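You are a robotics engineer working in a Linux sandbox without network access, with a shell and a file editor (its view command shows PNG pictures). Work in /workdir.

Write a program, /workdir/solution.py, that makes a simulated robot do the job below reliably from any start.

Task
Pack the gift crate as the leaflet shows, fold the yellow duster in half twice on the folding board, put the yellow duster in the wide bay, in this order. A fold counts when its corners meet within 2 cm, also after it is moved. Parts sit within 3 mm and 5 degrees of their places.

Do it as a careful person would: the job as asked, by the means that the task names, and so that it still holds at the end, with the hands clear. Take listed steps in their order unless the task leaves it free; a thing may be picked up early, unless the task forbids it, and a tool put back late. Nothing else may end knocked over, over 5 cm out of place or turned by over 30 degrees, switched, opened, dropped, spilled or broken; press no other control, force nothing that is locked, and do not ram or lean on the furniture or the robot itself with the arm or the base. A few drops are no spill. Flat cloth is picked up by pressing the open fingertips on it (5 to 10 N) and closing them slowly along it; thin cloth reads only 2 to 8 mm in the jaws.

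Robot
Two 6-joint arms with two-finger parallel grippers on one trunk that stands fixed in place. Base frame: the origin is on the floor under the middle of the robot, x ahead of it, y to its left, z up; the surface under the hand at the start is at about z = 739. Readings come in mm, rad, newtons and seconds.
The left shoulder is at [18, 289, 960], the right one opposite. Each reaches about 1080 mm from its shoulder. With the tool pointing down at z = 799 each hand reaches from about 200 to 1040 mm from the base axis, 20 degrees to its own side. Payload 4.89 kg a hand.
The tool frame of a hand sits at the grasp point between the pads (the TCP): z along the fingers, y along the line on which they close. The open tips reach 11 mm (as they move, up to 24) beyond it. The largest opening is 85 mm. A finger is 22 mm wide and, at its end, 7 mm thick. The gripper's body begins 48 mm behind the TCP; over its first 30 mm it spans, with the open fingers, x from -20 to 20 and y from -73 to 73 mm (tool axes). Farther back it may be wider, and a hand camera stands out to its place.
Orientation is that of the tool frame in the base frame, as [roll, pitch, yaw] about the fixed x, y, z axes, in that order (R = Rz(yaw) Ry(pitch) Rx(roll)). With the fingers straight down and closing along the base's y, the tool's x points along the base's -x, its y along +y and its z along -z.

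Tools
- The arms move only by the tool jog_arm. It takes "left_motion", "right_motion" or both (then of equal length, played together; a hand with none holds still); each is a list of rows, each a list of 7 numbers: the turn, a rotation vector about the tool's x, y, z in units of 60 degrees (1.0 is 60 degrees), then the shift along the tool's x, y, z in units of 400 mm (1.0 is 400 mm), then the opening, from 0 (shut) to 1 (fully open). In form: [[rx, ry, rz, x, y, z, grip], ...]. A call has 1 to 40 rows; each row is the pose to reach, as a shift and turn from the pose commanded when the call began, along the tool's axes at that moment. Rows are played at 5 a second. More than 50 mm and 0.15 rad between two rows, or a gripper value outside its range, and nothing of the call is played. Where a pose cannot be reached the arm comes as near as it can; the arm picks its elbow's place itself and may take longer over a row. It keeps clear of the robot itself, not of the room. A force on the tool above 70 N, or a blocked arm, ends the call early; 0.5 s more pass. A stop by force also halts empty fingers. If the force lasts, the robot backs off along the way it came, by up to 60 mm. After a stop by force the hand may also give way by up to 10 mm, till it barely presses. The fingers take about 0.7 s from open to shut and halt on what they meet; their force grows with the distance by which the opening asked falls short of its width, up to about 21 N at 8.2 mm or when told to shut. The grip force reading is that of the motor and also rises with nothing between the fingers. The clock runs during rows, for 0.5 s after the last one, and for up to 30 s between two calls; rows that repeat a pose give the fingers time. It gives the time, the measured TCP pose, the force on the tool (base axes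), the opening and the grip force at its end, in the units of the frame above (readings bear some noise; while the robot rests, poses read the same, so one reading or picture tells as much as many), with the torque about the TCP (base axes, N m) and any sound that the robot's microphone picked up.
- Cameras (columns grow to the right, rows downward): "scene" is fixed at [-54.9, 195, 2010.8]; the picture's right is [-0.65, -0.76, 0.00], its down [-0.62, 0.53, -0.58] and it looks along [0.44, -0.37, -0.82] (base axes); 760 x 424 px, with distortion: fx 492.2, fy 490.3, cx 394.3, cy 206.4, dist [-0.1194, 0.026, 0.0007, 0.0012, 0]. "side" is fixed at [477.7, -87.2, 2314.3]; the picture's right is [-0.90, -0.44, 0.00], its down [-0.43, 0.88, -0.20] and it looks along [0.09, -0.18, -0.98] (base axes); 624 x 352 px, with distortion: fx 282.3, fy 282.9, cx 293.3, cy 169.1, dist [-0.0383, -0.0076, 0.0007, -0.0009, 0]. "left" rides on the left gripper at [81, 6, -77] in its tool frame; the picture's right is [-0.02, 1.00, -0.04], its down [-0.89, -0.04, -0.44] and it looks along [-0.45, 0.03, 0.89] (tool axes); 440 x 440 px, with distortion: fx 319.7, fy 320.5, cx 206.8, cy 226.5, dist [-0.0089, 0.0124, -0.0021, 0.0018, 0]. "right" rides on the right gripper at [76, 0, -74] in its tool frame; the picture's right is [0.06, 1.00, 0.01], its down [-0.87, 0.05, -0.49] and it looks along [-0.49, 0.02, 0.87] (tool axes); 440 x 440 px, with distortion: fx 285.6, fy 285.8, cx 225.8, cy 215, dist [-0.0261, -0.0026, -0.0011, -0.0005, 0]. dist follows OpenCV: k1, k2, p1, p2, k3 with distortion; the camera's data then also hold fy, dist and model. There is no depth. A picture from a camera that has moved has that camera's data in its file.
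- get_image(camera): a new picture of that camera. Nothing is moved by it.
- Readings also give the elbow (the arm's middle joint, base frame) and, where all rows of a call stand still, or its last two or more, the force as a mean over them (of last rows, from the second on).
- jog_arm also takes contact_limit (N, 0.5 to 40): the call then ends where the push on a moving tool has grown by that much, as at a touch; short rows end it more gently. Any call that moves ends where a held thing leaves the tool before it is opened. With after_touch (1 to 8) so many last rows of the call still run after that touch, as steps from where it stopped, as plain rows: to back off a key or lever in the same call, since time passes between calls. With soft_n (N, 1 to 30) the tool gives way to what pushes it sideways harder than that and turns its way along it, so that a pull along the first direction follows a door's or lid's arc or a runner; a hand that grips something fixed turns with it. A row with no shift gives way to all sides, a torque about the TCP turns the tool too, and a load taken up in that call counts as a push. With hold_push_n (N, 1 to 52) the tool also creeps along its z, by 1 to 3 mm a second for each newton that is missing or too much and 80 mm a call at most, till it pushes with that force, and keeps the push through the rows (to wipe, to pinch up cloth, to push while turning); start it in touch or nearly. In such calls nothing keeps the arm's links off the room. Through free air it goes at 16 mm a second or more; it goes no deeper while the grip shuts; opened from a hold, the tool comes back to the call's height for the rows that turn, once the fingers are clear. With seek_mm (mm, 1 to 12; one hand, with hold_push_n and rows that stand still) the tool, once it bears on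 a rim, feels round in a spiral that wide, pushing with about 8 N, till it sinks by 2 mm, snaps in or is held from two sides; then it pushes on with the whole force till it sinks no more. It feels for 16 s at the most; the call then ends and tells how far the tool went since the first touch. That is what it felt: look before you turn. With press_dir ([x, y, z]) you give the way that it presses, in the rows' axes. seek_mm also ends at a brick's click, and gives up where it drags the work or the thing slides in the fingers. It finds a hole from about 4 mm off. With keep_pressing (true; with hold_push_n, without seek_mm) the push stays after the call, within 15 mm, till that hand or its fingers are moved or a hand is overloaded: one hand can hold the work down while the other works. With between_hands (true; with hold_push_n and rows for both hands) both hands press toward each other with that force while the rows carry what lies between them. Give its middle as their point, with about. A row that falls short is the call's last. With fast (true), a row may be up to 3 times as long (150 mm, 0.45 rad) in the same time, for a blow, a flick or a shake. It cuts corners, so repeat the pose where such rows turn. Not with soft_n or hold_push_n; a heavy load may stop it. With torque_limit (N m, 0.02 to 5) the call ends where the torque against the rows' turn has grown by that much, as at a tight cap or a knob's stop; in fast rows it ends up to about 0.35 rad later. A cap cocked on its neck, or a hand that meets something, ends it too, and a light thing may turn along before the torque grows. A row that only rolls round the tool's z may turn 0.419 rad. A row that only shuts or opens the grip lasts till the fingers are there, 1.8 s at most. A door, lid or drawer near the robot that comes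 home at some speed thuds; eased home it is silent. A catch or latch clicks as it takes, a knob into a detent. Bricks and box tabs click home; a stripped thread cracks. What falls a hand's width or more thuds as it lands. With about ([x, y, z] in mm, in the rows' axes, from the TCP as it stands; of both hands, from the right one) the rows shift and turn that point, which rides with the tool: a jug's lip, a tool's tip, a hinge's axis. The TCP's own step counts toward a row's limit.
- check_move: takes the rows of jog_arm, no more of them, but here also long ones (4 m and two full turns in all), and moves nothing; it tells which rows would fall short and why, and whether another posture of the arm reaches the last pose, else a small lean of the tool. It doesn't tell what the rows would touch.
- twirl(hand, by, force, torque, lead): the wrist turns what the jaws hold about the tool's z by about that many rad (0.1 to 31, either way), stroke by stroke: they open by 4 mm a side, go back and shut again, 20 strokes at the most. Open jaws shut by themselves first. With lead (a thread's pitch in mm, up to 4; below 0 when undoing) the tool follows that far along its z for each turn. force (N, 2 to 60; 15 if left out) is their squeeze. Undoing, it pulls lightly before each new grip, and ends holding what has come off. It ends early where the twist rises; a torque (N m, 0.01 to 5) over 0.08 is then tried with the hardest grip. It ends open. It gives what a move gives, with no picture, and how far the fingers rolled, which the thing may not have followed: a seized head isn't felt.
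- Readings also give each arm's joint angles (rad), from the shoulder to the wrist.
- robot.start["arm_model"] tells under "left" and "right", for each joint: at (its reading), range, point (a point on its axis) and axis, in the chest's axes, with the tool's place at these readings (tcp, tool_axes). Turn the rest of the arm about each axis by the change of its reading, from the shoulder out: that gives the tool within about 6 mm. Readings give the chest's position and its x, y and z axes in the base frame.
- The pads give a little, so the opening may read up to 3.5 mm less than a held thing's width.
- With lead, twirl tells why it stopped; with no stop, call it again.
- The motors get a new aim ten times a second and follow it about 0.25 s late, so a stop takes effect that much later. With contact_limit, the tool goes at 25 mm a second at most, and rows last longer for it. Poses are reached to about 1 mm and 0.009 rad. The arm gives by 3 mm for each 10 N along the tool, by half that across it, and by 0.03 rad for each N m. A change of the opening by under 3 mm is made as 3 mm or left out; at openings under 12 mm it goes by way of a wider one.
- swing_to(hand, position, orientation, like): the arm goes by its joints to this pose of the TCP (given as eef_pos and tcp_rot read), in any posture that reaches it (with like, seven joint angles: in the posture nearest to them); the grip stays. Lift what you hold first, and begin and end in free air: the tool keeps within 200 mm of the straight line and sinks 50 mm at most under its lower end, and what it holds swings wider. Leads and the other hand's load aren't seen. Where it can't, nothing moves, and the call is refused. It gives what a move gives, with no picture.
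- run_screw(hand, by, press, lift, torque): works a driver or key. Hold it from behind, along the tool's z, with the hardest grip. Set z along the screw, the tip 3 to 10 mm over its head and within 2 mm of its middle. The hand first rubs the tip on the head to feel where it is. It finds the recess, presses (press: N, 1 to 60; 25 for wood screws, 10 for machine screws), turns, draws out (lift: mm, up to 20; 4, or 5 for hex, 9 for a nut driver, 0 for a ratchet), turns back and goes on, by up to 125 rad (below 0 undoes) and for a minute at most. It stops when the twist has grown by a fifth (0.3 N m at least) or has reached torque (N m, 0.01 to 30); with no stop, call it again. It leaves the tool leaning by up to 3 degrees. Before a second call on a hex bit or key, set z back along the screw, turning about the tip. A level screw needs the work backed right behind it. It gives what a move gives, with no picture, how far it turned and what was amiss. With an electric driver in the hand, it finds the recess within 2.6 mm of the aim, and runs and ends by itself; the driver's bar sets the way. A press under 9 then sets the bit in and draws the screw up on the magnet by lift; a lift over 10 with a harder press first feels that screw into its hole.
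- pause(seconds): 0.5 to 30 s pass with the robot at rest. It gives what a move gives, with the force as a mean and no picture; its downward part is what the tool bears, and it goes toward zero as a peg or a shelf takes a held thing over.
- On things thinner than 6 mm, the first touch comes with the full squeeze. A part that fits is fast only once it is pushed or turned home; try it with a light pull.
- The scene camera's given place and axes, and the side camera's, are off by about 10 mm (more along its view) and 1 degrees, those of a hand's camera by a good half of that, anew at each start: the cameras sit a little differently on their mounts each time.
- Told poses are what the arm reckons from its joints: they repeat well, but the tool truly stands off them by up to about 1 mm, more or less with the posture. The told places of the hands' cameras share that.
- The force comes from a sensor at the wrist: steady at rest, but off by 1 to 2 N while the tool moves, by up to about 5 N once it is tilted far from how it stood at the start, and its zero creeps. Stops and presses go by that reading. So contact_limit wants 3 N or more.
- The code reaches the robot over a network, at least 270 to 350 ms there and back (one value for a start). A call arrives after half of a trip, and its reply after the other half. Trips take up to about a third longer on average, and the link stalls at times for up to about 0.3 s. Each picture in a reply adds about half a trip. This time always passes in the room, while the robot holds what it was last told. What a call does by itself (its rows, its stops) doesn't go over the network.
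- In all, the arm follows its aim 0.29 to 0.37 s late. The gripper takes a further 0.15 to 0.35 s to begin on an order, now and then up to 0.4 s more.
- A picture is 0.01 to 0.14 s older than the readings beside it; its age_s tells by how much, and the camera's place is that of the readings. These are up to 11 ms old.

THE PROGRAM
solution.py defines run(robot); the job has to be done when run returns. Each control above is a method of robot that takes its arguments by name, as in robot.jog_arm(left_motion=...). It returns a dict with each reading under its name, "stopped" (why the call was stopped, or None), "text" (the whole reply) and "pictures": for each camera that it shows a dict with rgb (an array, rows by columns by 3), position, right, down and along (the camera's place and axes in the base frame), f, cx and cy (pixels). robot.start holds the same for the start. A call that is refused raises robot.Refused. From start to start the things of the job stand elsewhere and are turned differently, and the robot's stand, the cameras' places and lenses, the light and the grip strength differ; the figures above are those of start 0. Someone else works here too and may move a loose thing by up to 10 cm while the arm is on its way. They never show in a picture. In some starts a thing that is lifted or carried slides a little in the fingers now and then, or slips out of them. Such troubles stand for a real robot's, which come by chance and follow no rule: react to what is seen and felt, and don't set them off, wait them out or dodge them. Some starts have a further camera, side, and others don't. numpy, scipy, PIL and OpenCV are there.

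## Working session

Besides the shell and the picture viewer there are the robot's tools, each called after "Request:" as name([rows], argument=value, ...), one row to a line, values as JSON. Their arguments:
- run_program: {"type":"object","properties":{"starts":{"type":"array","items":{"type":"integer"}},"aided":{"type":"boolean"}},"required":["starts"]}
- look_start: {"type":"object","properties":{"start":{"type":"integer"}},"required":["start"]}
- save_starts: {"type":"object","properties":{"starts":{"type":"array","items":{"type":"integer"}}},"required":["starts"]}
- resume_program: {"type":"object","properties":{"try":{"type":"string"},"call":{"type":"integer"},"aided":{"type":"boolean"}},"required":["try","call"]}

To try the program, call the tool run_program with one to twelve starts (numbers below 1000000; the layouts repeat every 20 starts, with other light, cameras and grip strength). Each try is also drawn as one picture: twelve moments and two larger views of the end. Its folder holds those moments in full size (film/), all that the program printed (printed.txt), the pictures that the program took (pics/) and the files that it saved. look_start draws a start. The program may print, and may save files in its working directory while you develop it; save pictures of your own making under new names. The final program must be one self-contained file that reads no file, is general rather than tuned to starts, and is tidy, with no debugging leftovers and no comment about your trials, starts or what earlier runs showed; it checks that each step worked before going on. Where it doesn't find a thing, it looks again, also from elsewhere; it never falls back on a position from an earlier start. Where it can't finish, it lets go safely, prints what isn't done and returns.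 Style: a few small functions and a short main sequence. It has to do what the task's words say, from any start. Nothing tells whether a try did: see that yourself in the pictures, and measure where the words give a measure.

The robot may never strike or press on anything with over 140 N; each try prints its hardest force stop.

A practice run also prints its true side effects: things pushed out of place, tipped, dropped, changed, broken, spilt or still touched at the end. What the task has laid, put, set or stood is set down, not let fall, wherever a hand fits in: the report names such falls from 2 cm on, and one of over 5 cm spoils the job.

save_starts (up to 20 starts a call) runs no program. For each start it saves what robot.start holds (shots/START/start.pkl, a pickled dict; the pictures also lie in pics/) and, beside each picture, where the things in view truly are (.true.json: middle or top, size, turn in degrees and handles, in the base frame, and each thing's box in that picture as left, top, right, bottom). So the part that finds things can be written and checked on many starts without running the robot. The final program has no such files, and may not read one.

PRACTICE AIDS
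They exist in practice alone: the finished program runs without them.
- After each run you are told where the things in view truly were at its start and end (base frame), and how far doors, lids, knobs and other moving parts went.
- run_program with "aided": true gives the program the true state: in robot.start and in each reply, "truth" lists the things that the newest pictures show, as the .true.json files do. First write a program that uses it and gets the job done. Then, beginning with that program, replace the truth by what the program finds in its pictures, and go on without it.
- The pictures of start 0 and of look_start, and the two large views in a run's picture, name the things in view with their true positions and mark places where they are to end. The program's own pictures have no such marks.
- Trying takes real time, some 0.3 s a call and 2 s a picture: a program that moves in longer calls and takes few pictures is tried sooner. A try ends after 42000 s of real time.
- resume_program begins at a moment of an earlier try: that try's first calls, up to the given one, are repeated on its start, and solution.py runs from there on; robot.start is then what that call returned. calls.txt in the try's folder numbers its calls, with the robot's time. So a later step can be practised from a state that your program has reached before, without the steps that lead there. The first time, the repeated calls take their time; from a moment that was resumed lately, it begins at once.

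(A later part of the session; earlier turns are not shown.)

```bash
cd /workdir && wc -l src/*.py debug.py && cat src/i_fold.py
```

```text
   351 src/a_core.py
    52 src/b_calib.py
   119 src/c_vision.py
   287 src/d_things.py
   122 src/e_bench.py
   365 src/f_pack.py
   242 src/f_stray.py
    98 src/g_clothsee.py
   136 src/h_cloth.py
   348 src/i_fold.py
    18 src/j_main.py
   110 debug.py
  2248 total


# ---------------------------------------------------------------- folding the duster

WIDE = 72  # the jaws' opening as they go round the edge
THIN, LAYERED = 1.1, 2.25  # the least that they read with cloth between them, and with more than two layers
LEANS = {"left": (30, 45, 55), "right": (0, 15, 30, 45)}
RISE, FALL = ((0.2, 54, 20), (0.53, 116, 5), (0.6, 110, -15)), ((0.8, 72, -30), (0.95, 40, -30), (1, 16, -30))
TRAILING = 62  # how far the carried packet's far end lies behind the jaws
# The jaws' way into the bay: x and y in its axes, height and slant.
OVER_WALL = ((0, 110, 64, 35), (6, 82, 63, 35), (10, 55, 62, 35), (9, 8, 46, 35), (5, -22, 29, 25), (3, -38, 17, 5))
TRUNK = Box(Pose([0, 0, 0]), [-300, -530, 700], [180, 530, 820])

# Where the jaws shut, out from the table's edge and up from the board, and how deep they dive before.
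Bite = namedtuple("Bite", "out height depth")
# The side of a corner (1 is left), how far from it the jaws take the edge, how far off the mark they aim,
# and how far they go sideways to shift it by a millimetre.
Corner = namedtuple("Corner", "side inset aim gearing")
RIGHT_CORNER, LEFT_CORNER = Corner(-1, 34, (-12.5, -7.5), 1.25), Corner(1, 34, (-15, 1.5), 1.25)
DOUBLED_CORNER = Corner(1, 54, (-19.5, -2), 0.7)


def hem_bite(overhang):
    return Bite(*np.clip([0.4 * overhang - 1, 0.4 * overhang - 8, overhang + 7], [4, -4, 28], [12, 4, 38]))


class Hold:
    """A hand that takes an edge of the cloth by its faces at this y.

    It slants back from the table and leans out to its own side; at the table's edge it is turned that way
    by the skew in place of so much of the lean, which keeps its wrist higher. The angles are in degrees.
    """

    def __init__(self, bench, arm, y, bite, lean, skew, slant):
        self.bench, self.arm, self.bite, self.lean, self.skew, self.slant = bench, arm, bite, lean, skew, slant
        self.place, self.last_slant = np.array([bench.front - bite.out, y]), slant

    def pose(self, place, height, slant, opening=0, yaw=0, skew=0):
        """With the near fingertip at the place."""
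        side, corner = self.arm.side, [np.clip(-self.lean / 2, -9, 9), 0, tip_reach(opening)]
        frame = over_board(self.bench, place, height, yaw - side * skew) @ Pose([0, 0, 0], turn([0, -slant * DEG, 0]))
        return frame @ tool([opening / 2, 0, 0], side * 90 * DEG, (skew - self.lean) * DEG) @ Pose(corner).inverse()

    def scoop(self, opening=WIDE):
        """The way down in front of the table, up under the hanging edge, and on to where the jaws shut."""
        slant, last, front, (x, y), (_, top, depth) = self.slant, self.last_slant, self.bench.front, self.place, self.bite
        stops = ((30, 20, 25), (28, -depth, slant - 10 * (slant > 40)), (4 + max(48 - slant, 0) / 5, -5 - depth, slant),
                 (4.5, -20, slant), (max(front - x, 4), min(top - 6, 2), (slant + last) / 2), (front - x, top, last))
        return [self.pose([front - out, y], height, slant, opening, 0, self.skew) for out, height, slant in stops]

    def level_out(self):
        """End the scoop with the pads as near to level as there is room for."""
        while self.last_slant < 72 and self.room(self.scoop(0)[-1], 0) > 6:
            self.last_slant += 1

    def raised(self):
        """Holding the edge up, out of the other arm's way."""
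        return self.pose(self.place + [12, 0], max(self.bite.height, 14), 0)

    def stops(self):
        return self.scoop() + [self.scoop(0)[-1], self.raised()]

    def room(self, pose, opening):
        """The margin that the arm has to the trunk, the other shoulder, the table and the things on it."""
        arm, bench, other = self.arm, self.bench, self.bench.other(self.arm)
        if not arm.reaches(pose):
            return -99
        spheres, hand, shoulder = arm.spheres(pose), pose(hand_points(opening)), other.shoulder(other.rest)
        things = [box for thing in bench.others(None) for box in thing.solids()]
        table = Box(bench.table, [bench.front, -700, -60], [500, 900, 0])
        return min(arm.posture(pose)[1] - 155, TRUNK.distance(spheres).min() - 22,
                   cdist(spheres, shoulder).min() - 125, cdist(hand, shoulder).min() - 80,
                   min(box.distance(spheres).min() for box in things + [table]) - 65,
                   min(box.distance(hand).min() for box in things) - 10)

    def lowest_slant(self, place, height, slant):
        """The first slant, from this one up, at which the hand gets to the place."""
        return next((s for s in range(slant, 50, 5) if self.room(self.pose(place, height, s), 16) > -5), 99)

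    def strain(self):
        """How awkward it is to take the edge and lay it on the far one."""
        room = min(self.room(pose, WIDE) for pose in self.stops())
        if room < -8:
            return np.inf
        return (self.lowest_slant(self.place + [245, 0], 14, -30) + 1.5 * (56 - self.slant) + self.skew / 5
                + abs(self.lean - 30) / 5 + 3 * max(20 - room, 0))


def holds_at(bench, arm, y, bite=hem_bite(17), leans=None, slants=(56, 48, 40)):
    return [Hold(bench, arm, y, bite, lean, skew, slant) for lean in leans or LEANS[arm.name]
            for skew in range(0, min(lean, 30) + 1, 15) for slant in slants]


def best_place(bench, offsets, ys):
    """Where along the table's edge these hands, at their offsets from it, fold most easily, and the strain there."""
    strains = [sum(min(map(Hold.strain, holds_at(bench, arm, y + off))) for arm, off in offsets.items()) for y in ys]
    return min(zip(ndimage.maximum_filter1d(strains, 3) + np.abs(np.subtract(ys, 15)) / 3, ys))


def reach_out(bench, holds):
    """Bring the hand to the table's edge for the easiest of these holds that the arm can manage, if any."""
    holds = sorted((hold for hold in holds if hold.strain() < np.inf), key=Hold.strain)
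    for hold, height in itertools.product(holds, (115, 40)):
        arm, stops = hold.arm, hold.stops()
        way = (arm is bench.left or height > 100) and bench.route(arm, arm.pose, stops[0], height)
        if way and arm.can_follow(way + stops):
            arm.move(*way, opening=WIDE, step=BRISK + 0.01)
            note("hold", arm.name, round(hold.place[1]), hold.lean, hold.skew, hold.slant, round(hold.strain()))
            return hold
        note("refused", arm.name, round(hold.place[1]), hold.lean, hold.skew, hold.slant, way and STATE.get('cm'))
    return None


def offer(bench, cloth, edge, yaw, goal, opening):
    """Push the cloth out of this yaw till a point of its edge is at the goal's x and its middle at the goal's y."""
    ahead = 6 - FIRM_HALF - goal[0] + (edge - cloth.centre) @ toward(yaw)
    grip = cloth.foothold(cloth.centre + ahead * toward(yaw), yaw, opening + 8)
    x = max(goal[0] + (grip - edge) @ toward(yaw), -FIRM_HALF)
    return slide(bench, [(grip, yaw), ([(grip[0] + x) / 2, goal[1]], 0), ([x, goal[1]], 0)], opening, 12)


def near_corner(bench, cloth, side):
    """Where the overhanging corner on that side would lie if it did not droop, judged by the far edge."""
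    x = max(bench.front + 10, cloth.corners[1 if side > 0 else 2][0] + 15)
    return np.array([cloth.far_corner(side)[0] - bench.duster, side * cloth.extent([x, 0], 90 * side)])


def near_edge(bench, cloth, corner):
    """The point of the near edge that is to be taken by this corner."""
    if cloth.outline[:, 0].min() < bench.front:
        return near_corner(bench, cloth, corner.side) - [3, corner.side * corner.inset]
    return cloth.along_edge(cloth.corners[1 if corner.side > 0 else 2], corner.inset, 180 + 45 * corner.side)


def lengthwise(cloth):
    """The direction of the once-folded cloth, in degrees."""
    return bearing(np.subtract(*cloth.midline(-20))) / DEG


def present(bench, cloth, corners, overhang, y):
    """Push the cloth square to the table's edge at this y, till these corners jut out so far. None if it rolls under."""
    for _ in range(2):
        edge = np.array([near_edge(bench, cloth, corner) for corner in corners])
        yaw = bearing(edge[1] - edge[0]) / DEG - 90 if len(edge) > 1 else lengthwise(cloth)
        cloth = offer(bench, cloth, edge.mean(0), np.clip(yaw, -25, 25), [bench.front - overhang - 6, y], 72)
        if any(-cloth.extent(near_edge(bench, cloth, corner), 180) > bench.front - 2 for corner in corners):
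            note("ROLLED", *gaps())
            return None
        excess = np.array([bench.front - overhang - near_corner(bench, cloth, corner.side)[0] for corner in corners])
        note("over", (overhang + excess).round(), *gaps())
        if np.abs(excess).max() < 8:
            break
    return cloth


def shut(hold, widths):
    for width in widths:
        insist({hold.arm: [hold.scoop(width)[-1]]}, width, step=5)


def take_edge(hold):
    """Scoop the edge up and shut the jaws on it. Tells whether they hold it."""
    if hold.arm.move(*hold.scoop()[1:], step=12):
        return False
    shut(hold, (54, 36, 18, 0))
    note("took", hold.arm.width, *gaps()); hold.arm.look()
    return hold.arm.width > THIN


def flatten_hem(hold):
    """A hem that stands on end between the pads would slip out: draw it flat."""
    if hold.arm.width > 7:
        shut(hold, [22])
        hold.place[0] -= 8
        shut(hold, (22, 0))
        note("ON END", hold.arm.width)
    return THIN < hold.arm.width < 7


def put_back(bench, holds):
    note("PUT BACK")
    for hold in reversed(holds):
        shut(hold, (0, 18))
        insist({hold.arm: [hold.scoop(18)[0], bench.aloft(hold.scoop(18)[0], 60)]})
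        bench.park(hold.arm)


def take_corners(bench, cloth, corners):
    """Each arm takes the near edge by its corner. Returns the holds with their corners, or None."""
    holds = {}
    bench.park(bench.other(next(iter(corners))))
    for arm, corner in corners.items():
        x, y = near_corner(bench, cloth, corner.side)
        hold = reach_out(bench, holds_at(bench, arm, y - corner.side * corner.inset, hem_bite(bench.front - x)))
        if hold:
            holds[hold] = corner
        if not (hold and take_edge(hold) and flatten_hem(hold)):
            put_back(bench, holds)
            return None
        insist({arm: [hold.raised()]}, step=8)
    return holds


def swing(bench, goals, stages, step=10):
    """Take the held edge through stages of its share of the way, height and slant. Tells whether it is still held."""
    for share, height, slant in stages:
        poses = {}
        for hold, goal in goals.items():
            place = hold.place + share * (goal - hold.place)
            poses[hold.arm] = [hold.pose(place, height, min(hold.lowest_slant(place, height, slant), 48))]
        insist(poses, step=step)
        note("p", share, [hold.arm.width for hold in goals], *gaps())
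        if min(hold.arm.width for hold in goals) < THIN:
            return False
    return True


def landing(bench, cloth, hold, corner, picture=None):
    """Where the jaws must come down for their corner to meet the far one; the picture shows what has shifted."""
    drift = cloth.drift(picture, bench.table, corner.side) if picture else 0
    near, far = near_corner(bench, cloth, corner.side), cloth.far_corner(corner.side)
    return np.add([far[0] + drift, hold.place[1] + corner.gearing * (far - near)[1]], corner.aim)


def turn_over(bench, cloth, holds):
    """Carry the held edge over like a page, follow the far edge if that has slid, and let go. Tells whether it held."""
    goals = {hold: landing(bench, cloth, hold, corner) - [5, 0] for hold, corner in holds.items()}
    if not swing(bench, goals, RISE + FALL):
        return False
    for _ in range(2):
        before, goals = goals, {hold: landing(bench, cloth, hold, corner, hold.arm.look()) for hold, corner in holds.items()}
        miss = max(abs(goals[hold] - before[hold])[0] for hold in holds)
        note("AIM", [(before[hold].round(1).tolist(), goals[hold].round(1).tolist()) for hold in holds])
        if not swing(bench, goals, FALL if miss > 3 else FALL[-1:]):
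            return False
        if miss <= 3:
            break
    [hold.arm.look() for hold in holds]  # DEBUG
    insist({hold.arm: [hold.arm.pose] for hold in goals}, 16)
    return swing(bench, goals, ((1.09, 22, -30), (1.05, 70, 0)), step=7)


def fold(bench, cloth, y, corners, overhang=17):
    """Lay the near edge on the far one, each arm by its corner. Tells whether that worked; if not, it is laid back."""
    cloth = present(bench, cloth, corners.values(), overhang, y)
    holds = cloth and take_corners(bench, cloth, corners)
    if holds and not turn_over(bench, cloth, holds):
        insist({hold.arm: [hold.pose(hold.place + [x, 0], x, 20) for x in (100, 50)] + [hold.raised()] for hold in holds})
        put_back(bench, holds)
        return False
    return bool(holds)


def pat(bench, cloth, corners, layers):
    """Lay curled corners flat with the fingertips, coming down on them from the inside."""
    arm = bench.left
    for corner in corners:
        outward = cloth.yaw + 45 + 90 * corner
        start, end = (over_board(bench, cloth.corners[corner] - (7 + rise) * toward(outward), layers - 0.5 + rise,
                                 wrap(outward + 90, 180)) @ fingertips(0) for rise in (36, 0))
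        approach(bench, arm, within_reach(arm, start), 0)
        insist({arm: [within_reach(arm, pose) for pose in (end, end, end, end + 40 * UP)]}, step=7)
        note("pat", *gaps())
    return see_duster(bench, [-50, cloth.centre[1]])


def first_fold(bench, y):
    """Spread the duster and fold it with both hands; each new try brings another of its edges to the front."""
    for shift in (0, 0, 18, -18, 9):
        cloth = spread(bench, see_duster(bench), y + shift)
        note("FLAT", is_flat(cloth), bench.front, y)
        bench.duster = np.sqrt(cloth.area) - 2
        if fold(bench, cloth, y + shift, {bench.right: RIGHT_CORNER, bench.left: LEFT_CORNER}):
            return pat(bench, see_duster(bench, [-50, y]), (3, 0), 2)
        dangle(bench, see_duster(bench), y)
    raise Failed("the duster's edge does not stay in the jaws")


def turn_strip(bench, cloth, y):
    """Pull the once-folded cloth round by its ends till it lies along x with its open side on the left."""
    if cloth.size[1] > cloth.size[0]:
        cloth = pull(bench, cloth, cloth.midline(-80)[0], [60, cloth.centre[1] - 95], [135, y / 2 - 30], twist=40)
    note("turn", *gaps())
    for x in (-140, 135, -140, 135, -140):
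        end = cloth.midline(160 if x < 0 else -20)[0]
        cloth = pull(bench, cloth, end, [x, y] + (end - [x, y]) * [0.5, 0.15], [x, y], twist=-lengthwise(cloth))
        note("turn", *gaps())
        if x < 0 and all(abs(end[1] - y) < 26 for end in cloth.midline(0)):
            break
    return cloth


def second_fold(bench, cloth):
    plans = [(best_place(bench, {arm: 11}, range(-70, 91, 10)), arm) for arm in bench.arms[::-1]]
    plans.sort(key=lambda plan: plan[0])
    for ((_, y), arm), overhang in zip([plans[0], plans[0], plans[1], plans[0]], (17, 13, 17, 21)):
        note("fold2", arm.name, y)
        if fold(bench, turn_strip(bench, cloth, y), y, {arm: DOUBLED_CORNER}, overhang):
            return pat(bench, see_duster(bench, [-50, y]), (0,), 4)
        cloth = see_duster(bench, [-50, y])
        cloth = pull(bench, cloth, cloth.midline(0)[0], [135, y])
    raise Failed("the duster's edge does not stay in the jaws")


def take_packet(bench, cloth):
    """The right hand takes the folded duster by its last fold; it tries again if the layers do not lie flat in it."""
    for y, more, (least, most) in ((-72, 0, (LAYERED, 7)), (-84, 4, (LAYERED, 7)), (-78, 0, (THIN, 18))):
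        cloth = offer(bench, cloth, cloth.midline(180)[0], cloth.yaw, [bench.front - 23 - more, y], 36)
        bench.park(bench.left)
        bite = Bite(-2 - more, 18 + more, 22)
        good, steep = (holds_at(bench, bench.right, cloth.middle[1] + 2, bite, (0, 15, 25), slants)
                       for slants in ((56, 48, 40), (36,)))
        hold = reach_out(bench, good) or reach_out(bench, steep)
        if hold:
            hold.level_out()
            if take_edge(hold) and least < hold.arm.width < most:
                return hold
            put_back(bench, [hold])
        cloth = see_duster(bench, [-80, -40])
    raise Failed("the folded duster does not stay in the jaws")


def trail(hold, bay):
    """A way for the hand round the packet's far end and over the crate's wall, on which the packet is only pulled."""
    tail = hold.place + [TRAILING, 0]
    stops = [(bay([x, y, 0])[:2], height, slant) for x, y, height, slant in OVER_WALL]
    yaws = np.linspace(0, bearing(tail - stops[0][0]) / DEG, 7)
    way = [hold.pose(tail - TRAILING * toward(yaw), 64, 32, 0, yaw) for yaw in yaws]
    for place, height, slant in stops:
        yaw = bearing(tail - place) / DEG
        way.append(hold.pose(place, height, slant, 0, yaw))
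        tail = place + TRAILING * toward(yaw)
    return way


def put_away(bench, cloth):
    """Trail the packet into the wide bay; on its way out the hand wipes the held edge down."""
    hold = take_packet(bench, cloth)
    arm, bay = hold.arm, bench.table.inverse() @ bench.crate.bay()
    for pose in trail(hold, bay):
        insist({arm: [within_reach(arm, pose)]}, step=10)
        note("c", hold.arm.width, *gaps())
    watch()
    insist({arm: [arm.pose]}, 18)
    insist({arm: [arm.pose + bench.crate.bay().R @ [0, -18, 42]]}, step=5)
    arm.move(bench.aloft(arm.pose, 115))
    arm.move(arm.pose, opening=FULL_OPENING)
    return bench.view(arm, bay.p, 300, 60, 0)
```

```bash
cd /workdir && cat src/h_cloth.py src/g_clothsee.py src/j_main.py; cat ex25.py; cat mk.sh
```

```text
# ---------------------------------------------------------------- handling cloth

def see_duster(bench, place=(0, 0)):
    bench.park(bench.right)
    bench.left.move(bench.left.pose, opening=FULL_OPENING)
    return Cloth(bench.view(bench.left, [*place, 0], 400, 0, 0), bench.table, [bench.crate.bulk()])


def over_board(bench, place, height=0, yaw=0):
    """An upright frame this high over the folding board; the place and the yaw, in degrees, are in table axes."""
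    return bench.table @ level([*place, BOARD_TOP + height], yaw * DEG)


def fingertips(pitch):
    """The tool's pose with its shut fingertips standing on the origin, tipped forward by so many degrees."""
    pose = tool([0, 0, 0], 0, pitch * DEG)
    return pose + -pose.R @ [np.clip(pitch / 2, -8, 8), 0, tip_reach(0)]


def steady_pitch(bench, places):
    """An upright hand chatters when it presses close to its own shoulder, so there it leans away from it."""
    farthest = np.linalg.norm(np.array(places) - bench.table.local(bench.left.base)[:2], axis=1).max()
    return np.interp(farthest, [680, 870], [-33, 0])


def tip_load(arm):
    """The upward force on the fingertips, and by how much the one on the tool's +y side bears more than the other."""
    torque = arm.torque - np.cross(arm.pose.R[:, 2] * tip_reach(arm.opening), arm.force)
    return np.array([arm.force[2], torque @ np.cross(arm.pose.R[:, 1], UP) / (arm.opening / 2 + 4)])


def press(grips, push):
    """Set the fingertips down and load them evenly, to about this many newtons a hand."""
    move({arm: [pose + 8 * UP] * 4 for arm, pose in grips.items()}, step=20)
    free = {arm: tip_load(arm) for arm in grips}
    goals = {arm: pose + UP * (tip_reach(arm.opening) - tip_reach(0) + 1 - 0.25 * push) for arm, pose in grips.items()}
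    for _ in range(8):
        move({arm: [pose] * 4 for arm, pose in goals.items()}, step=5)
        lack = {arm: ([push, 0] + free[arm] - tip_load(arm)) * [1, arm.opening > 20] for arm in grips}
        if all((np.abs(v) < [1.5 + 0.12 * push, 1 + 0.15 * push]).all() for v in lack.values()):
            break
        for arm, (force, lean) in lack.items():
            tip = arm.pose([0, 0, tip_reach(arm.opening)])
            roll = turn(np.cross(arm.pose.R[:, 1], UP) * np.clip(-0.022 * lean / push, -0.03, 0.03))
            goals[arm] = Pose(tip, roll) @ (arm.pose + -tip) + -UP * np.clip(0.33 * force, -4, 5)
    note("  load", _, *[(tip_load(arm) - free[arm]).round() for arm in grips])


def insist(goals, opening=None, step=12):
    """A move that goes on when a fold of the cloth drops off the fingers."""
    for _ in range(3):
        stopped = move(goals, opening, step)
        if not stopped or "left the tool" not in stopped:
            return


def approach(bench, arm, pose, opening):
    way = bench.route(arm, arm.pose, pose, 115 if bench.parked(arm) else 30)
    if way is None or arm.move(*way, opening=opening, step=BRISK + 0.01):
        raise Failed(f"the {arm.name} hand does not get to the duster")


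def within_reach(arm, pose):
    """The pose, leant about its fingertips toward the arm's shoulder or away from it, as far as is needed."""
    tip = pose([0, 0, tip_reach(0)])
    axis = unit(np.cross(tip - arm.base, UP)) * np.sign(np.linalg.norm(tip - arm.base) - 600)
    for angle in np.arange(0, 56) * DEG:
        leant = Pose(tip, turn(axis * angle)) @ (pose + -tip)
        if arm.reaches(leant) and arm.posture(leant)[1] > 200:
            return leant
    raise Failed(f"the work lies out of the {arm.name} hand's reach")


# ---------------------------------------------------------------- spreading the duster

def slide(bench, stages, opening, push):
    """Press the left fingertips on the cloth and slide it through stages of place and yaw."""
    arm, hand = bench.left, fingertips(steady_pitch(bench, [place for place, _ in stages]))
    start, *way = (over_board(bench, place, 0, yaw) @ hand for place, yaw in stages)
    approach(bench, arm, start + 38 * UP, opening)
    press({arm: start}, push)
    sunk = arm.pose.p - start.p
    for pose in way:
        insist({arm: [pose + sunk]})
    insist({arm: [arm.pose + 40 * UP]}, step=20)
    return see_duster(bench, np.multiply(stages[-1][0], [0.45, 0.35]) - [25, 0])


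def pull(bench, cloth, place, *way, twist=0):
    """Draw the cloth along a way by a place on its edge; press further in if it does not follow."""
    yaws = np.linspace(-twist / 2, twist / 2, 1 + len(way))
    for margin in (12, 20, 28):
        start, before = cloth.foothold(place, margin=margin), cloth
        cloth = slide(bench, list(zip((start, *way), yaws)), 0, 6)
        if np.linalg.norm(cloth.centre - before.centre) > 0.15 * np.linalg.norm(way[-1] - start) - 10:
            break
    return cloth


def draw_out(bench, cloth):
    """Pull the heap by its left side toward the front, so that this edge trails out straight."""
    near_half = cloth.outline[cloth.outline[:, 0] < cloth.centre[0] + 10]
    cloth = pull(bench, cloth, near_half[(near_half @ toward(92)).argmax()], [-FIRM_HALF, 135])
    return pull(bench, cloth, cloth.along_edge(cloth.tip(135), 70, 60), [-FIRM_HALF, 140])


def quarter_turn(bench, cloth):
    """Bring the left edge round to the far side and pull it straight."""
    cloth = pull(bench, cloth, cloth.along_edge(cloth.tip(135), 175, 70), [100, 120], [135, 60], [125, -70])
    return pull(bench, cloth, cloth.tip(70), [125, 138])


def dangle(bench, cloth, y):
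    """Hold the far side and pay the rest out over the table's edge, where it falls open; then draw it back."""
    corner = cloth.tip(50)
    along = unit(cloth.along_edge(corner, 170, -20) - corner)
    yaw = bearing(along) / DEG + 90
    place = cloth.foothold(corner + 132 * along - 48 * toward(yaw), yaw, 88)
    return slide(bench, [(place, yaw), ([0, y], 0), ([-FIRM_HALF, y], -2), ([-60, y], -2), ([45, y], 0)], 80, 14)


def is_flat(cloth):
    return cloth.sides.min() > 0.935 * max(*cloth.sides, DUSTER) and cloth.bulge < 1.09


def spread(bench, cloth, y):
    if cloth.area < 45000:
        cloth = draw_out(bench, cloth)
    for turned in (True, False, True, False, True, True, False):
        cloth = dangle(bench, quarter_turn(bench, cloth) if turned else cloth, np.clip(y, 5, 35))
        note("ROUND", *gaps())
        if is_flat(cloth):
            break
    return dangle(bench, cloth, y) if abs(cloth.centre[1] - y) > 22 else cloth


# ---------------------------------------------------------------- seeing the duster

DUSTER = 262.0  # about the length of its sides
FIRM_HALF = BOARD_HALF - 13  # a fingertip chatters on the board's very edge


def toward(degrees):
    return heading(degrees * DEG)[:2]


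def table_front(picture, table):
    """The x of the table's front edge: the first line on the way out from the board."""
    xs = np.arange(-175, -250, -0.5)
    tone, clear = picture.sample(table(sheet(xs, np.arange(-150, 200))))
    step = np.median(np.abs(np.gradient(cv2.blur(tone, (15, 1)), axis=0)).sum(-1) * clear, axis=1)
    first = (step > 0.3 * step.max()).argmax()
    return xs[first + step[first:first + 8].argmax()]


def yellowness(picture, points):
    """At a grid of points: 1 where the picture shows the duster's colour, -1 where another, 0 where it has no view."""
    tone, clear = picture.sample(points)
    red, blue = np.moveaxis(chroma(cv2.GaussianBlur(tone, (0, 0), 1) - picture.owner.grey), -1, 0)
    return np.where((red - 0.3 * blue > 0.13) & (blue < -0.25), 1, -1) * clear


class Cloth:
    """The duster's outline from above, in table axes, with the tightest box round it and its corners."""

    def __init__(self, picture, table, hidden=()):
        points = sheet(np.arange(-280, 280), np.arange(-260, 340), BOARD_TOP + 3)
        yellow = yellowness(picture, table(points)) > 0
        for box in hidden:
            yellow &= ~box.hides(table(points), picture.pose.p)
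        labels, count = ndimage.label(ndimage.binary_opening(yellow, iterations=2))
        on_board = np.abs(points[..., :2]).max(-1) < BOARD_HALF
        sizes = ndimage.sum(on_board, labels, np.arange(1, count + 1))
        if not count or sizes.max() < 1000:
            raise Failed("the duster is not to be seen on the folding board")
        self.mask = ndimage.binary_fill_holes(labels == 1 + sizes.argmax())
        self.points, self.depth = points[..., :2], ndimage.distance_transform_edt(self.mask)
        self.area, self.centre = self.mask.sum(), self.points[self.mask].mean(0)
        trace = max(cv2.findContours(np.uint8(self.mask), cv2.RETR_EXTERNAL, cv2.CHAIN_APPROX_NONE)[0], key=len)
        self.outline = ndimage.gaussian_filter1d(self.points[trace[:, 0, 1], trace[:, 0, 0]], 2, axis=0, mode="wrap")
        middle, size, angle = cv2.minAreaRect(np.float32(self.outline))
        self.middle, self.yaw = np.array(middle), 10 + wrap(angle - 10, 90)
        self.size = np.roll(size, round((angle - self.yaw) / 90))
        self.fill = self.area / self.size.prod()
        self.corners = np.array([self.tip(self.yaw + angle) for angle in (45, 135, 225, 315)])
        self.sides = np.linalg.norm(self.corners - np.roll(self.corners, -1, 0), axis=1)
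        self.bulge = self.area / max(cv2.contourArea(np.float32(self.corners)), 1)

    def tip(self, direction):
        """The point that juts out most that way."""
        jut = self.outline - (np.roll(self.outline, 20, 0) + np.roll(self.outline, -20, 0)) / 2
        return self.outline[((self.outline + 1.5 * jut) @ toward(direction)).argmax()]

    def along_edge(self, corner, distance, direction):
        """Of the outline's points at this distance from a corner, the one that lies farthest that way."""
        miss = np.abs(np.linalg.norm(self.outline - corner, axis=1) - distance)
        return self.outline[(self.outline @ toward(direction) - 20 * miss).argmax()]

    def extent(self, place, direction):
        """How far the outline lies out that way, on the line through the place."""
        aside = np.abs((self.outline - place) @ toward(direction + 90))
        return (self.outline[aside < aside.min() + 5] @ toward(direction)).max()

    def far_corner(self, side):
        """Where the far edge meets the left one (side 1) or the right one (-1); the tip itself may be curled."""
        tip = self.corners[0 if side > 0 else 3]
        flank = side * self.extent(tip - [15, 0], 90 * side)
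        return np.array([self.extent(tip - [0, 15 * side], 0), (tip[1] + flank) / 2])

    def drift(self, picture, table, side):
        """How far along x a new picture shows the far edge to have shifted on that side."""
        edge = [[self.extent([0, y], 0), y, BOARD_TOP + 2] for y in self.far_corner(side)[1] - side * np.arange(20, 110)]
        shifts = np.arange(-30, 31)
        seen = yellowness(picture, table(sheet(shifts, [0]) + edge))
        return shifts[np.cumsum(seen[:, seen.all(0)][:, :30].sum(1) - 0.1 * np.sign(shifts)).argmax()]

    def foothold(self, target, yaw=0, bite=0, margin=9):
        """The place nearest to the target where both fingertips stand well on the cloth and on the board."""
        firm = (self.depth >= margin) & (np.abs(self.points).max(-1) < FIRM_HALF)
        finger = np.round(toward(yaw + 90) * bite / 2).astype(int)
        places = self.points[firm & np.roll(firm, finger, (0, 1)) & np.roll(firm, -finger, (0, 1))]
        if not len(places):
            raise Failed("the duster offers the fingertips no place on the board")
        return places[np.linalg.norm(places - target, axis=1).argmin()]

    def midline(self, direction):
        """The ends of the line that halves the cloth and runs about that way; in a strip it is the long one."""
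        middles = (self.corners + np.roll(self.corners, -1, 0)) / 2
        lines = middles - np.roll(middles, 2, 0)
        lengths = np.linalg.norm(lines, axis=1)
        first = (unit(lines) @ toward(direction) * (lengths > 0.7 * lengths.max())).argmax()
        return middles[first], middles[first - 2]


# ---------------------------------------------------------------- the job

def prepare_folding(bench):
    """Find the table's edge and the best place along it; the left arm now rests with its shoulder turned away."""
    see_duster(bench, [-70, 0])
    bench.front = table_front(bench.left.picture, bench.table)
    bench.left.rest = tool(bench.table([-790, bench.table.local(bench.left.base)[1] + 400, 300]), 120 * DEG)
    return best_place(bench, {bench.left: 100, bench.right: -100}, range(-20, 71, 10))[1]


def fold_duster(bench):
    cloth = first_fold(bench, prepare_folding(bench))
    note("FOLD1", *gaps())
    cloth = second_fold(bench, cloth)
    note("FOLD2", *gaps())
    return cloth

@guarded
def run(robot):
    b=Bench(robot); take_stock(b); keep(b)
    for p in b.parts:
        try: pack(b,p)
        except Failed as e: note('FAILED',e)
    keep(b); note('PACKED'); STATE['eye']=b.arms
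    put_away(b,fold_duster(b)); note('END',*gaps())
# sh mk.sh ex15.py 'A=1;B=2'
(cat src/*.py debug.py $1; echo "$2") > solution.py; python3 -c "import solution"
```

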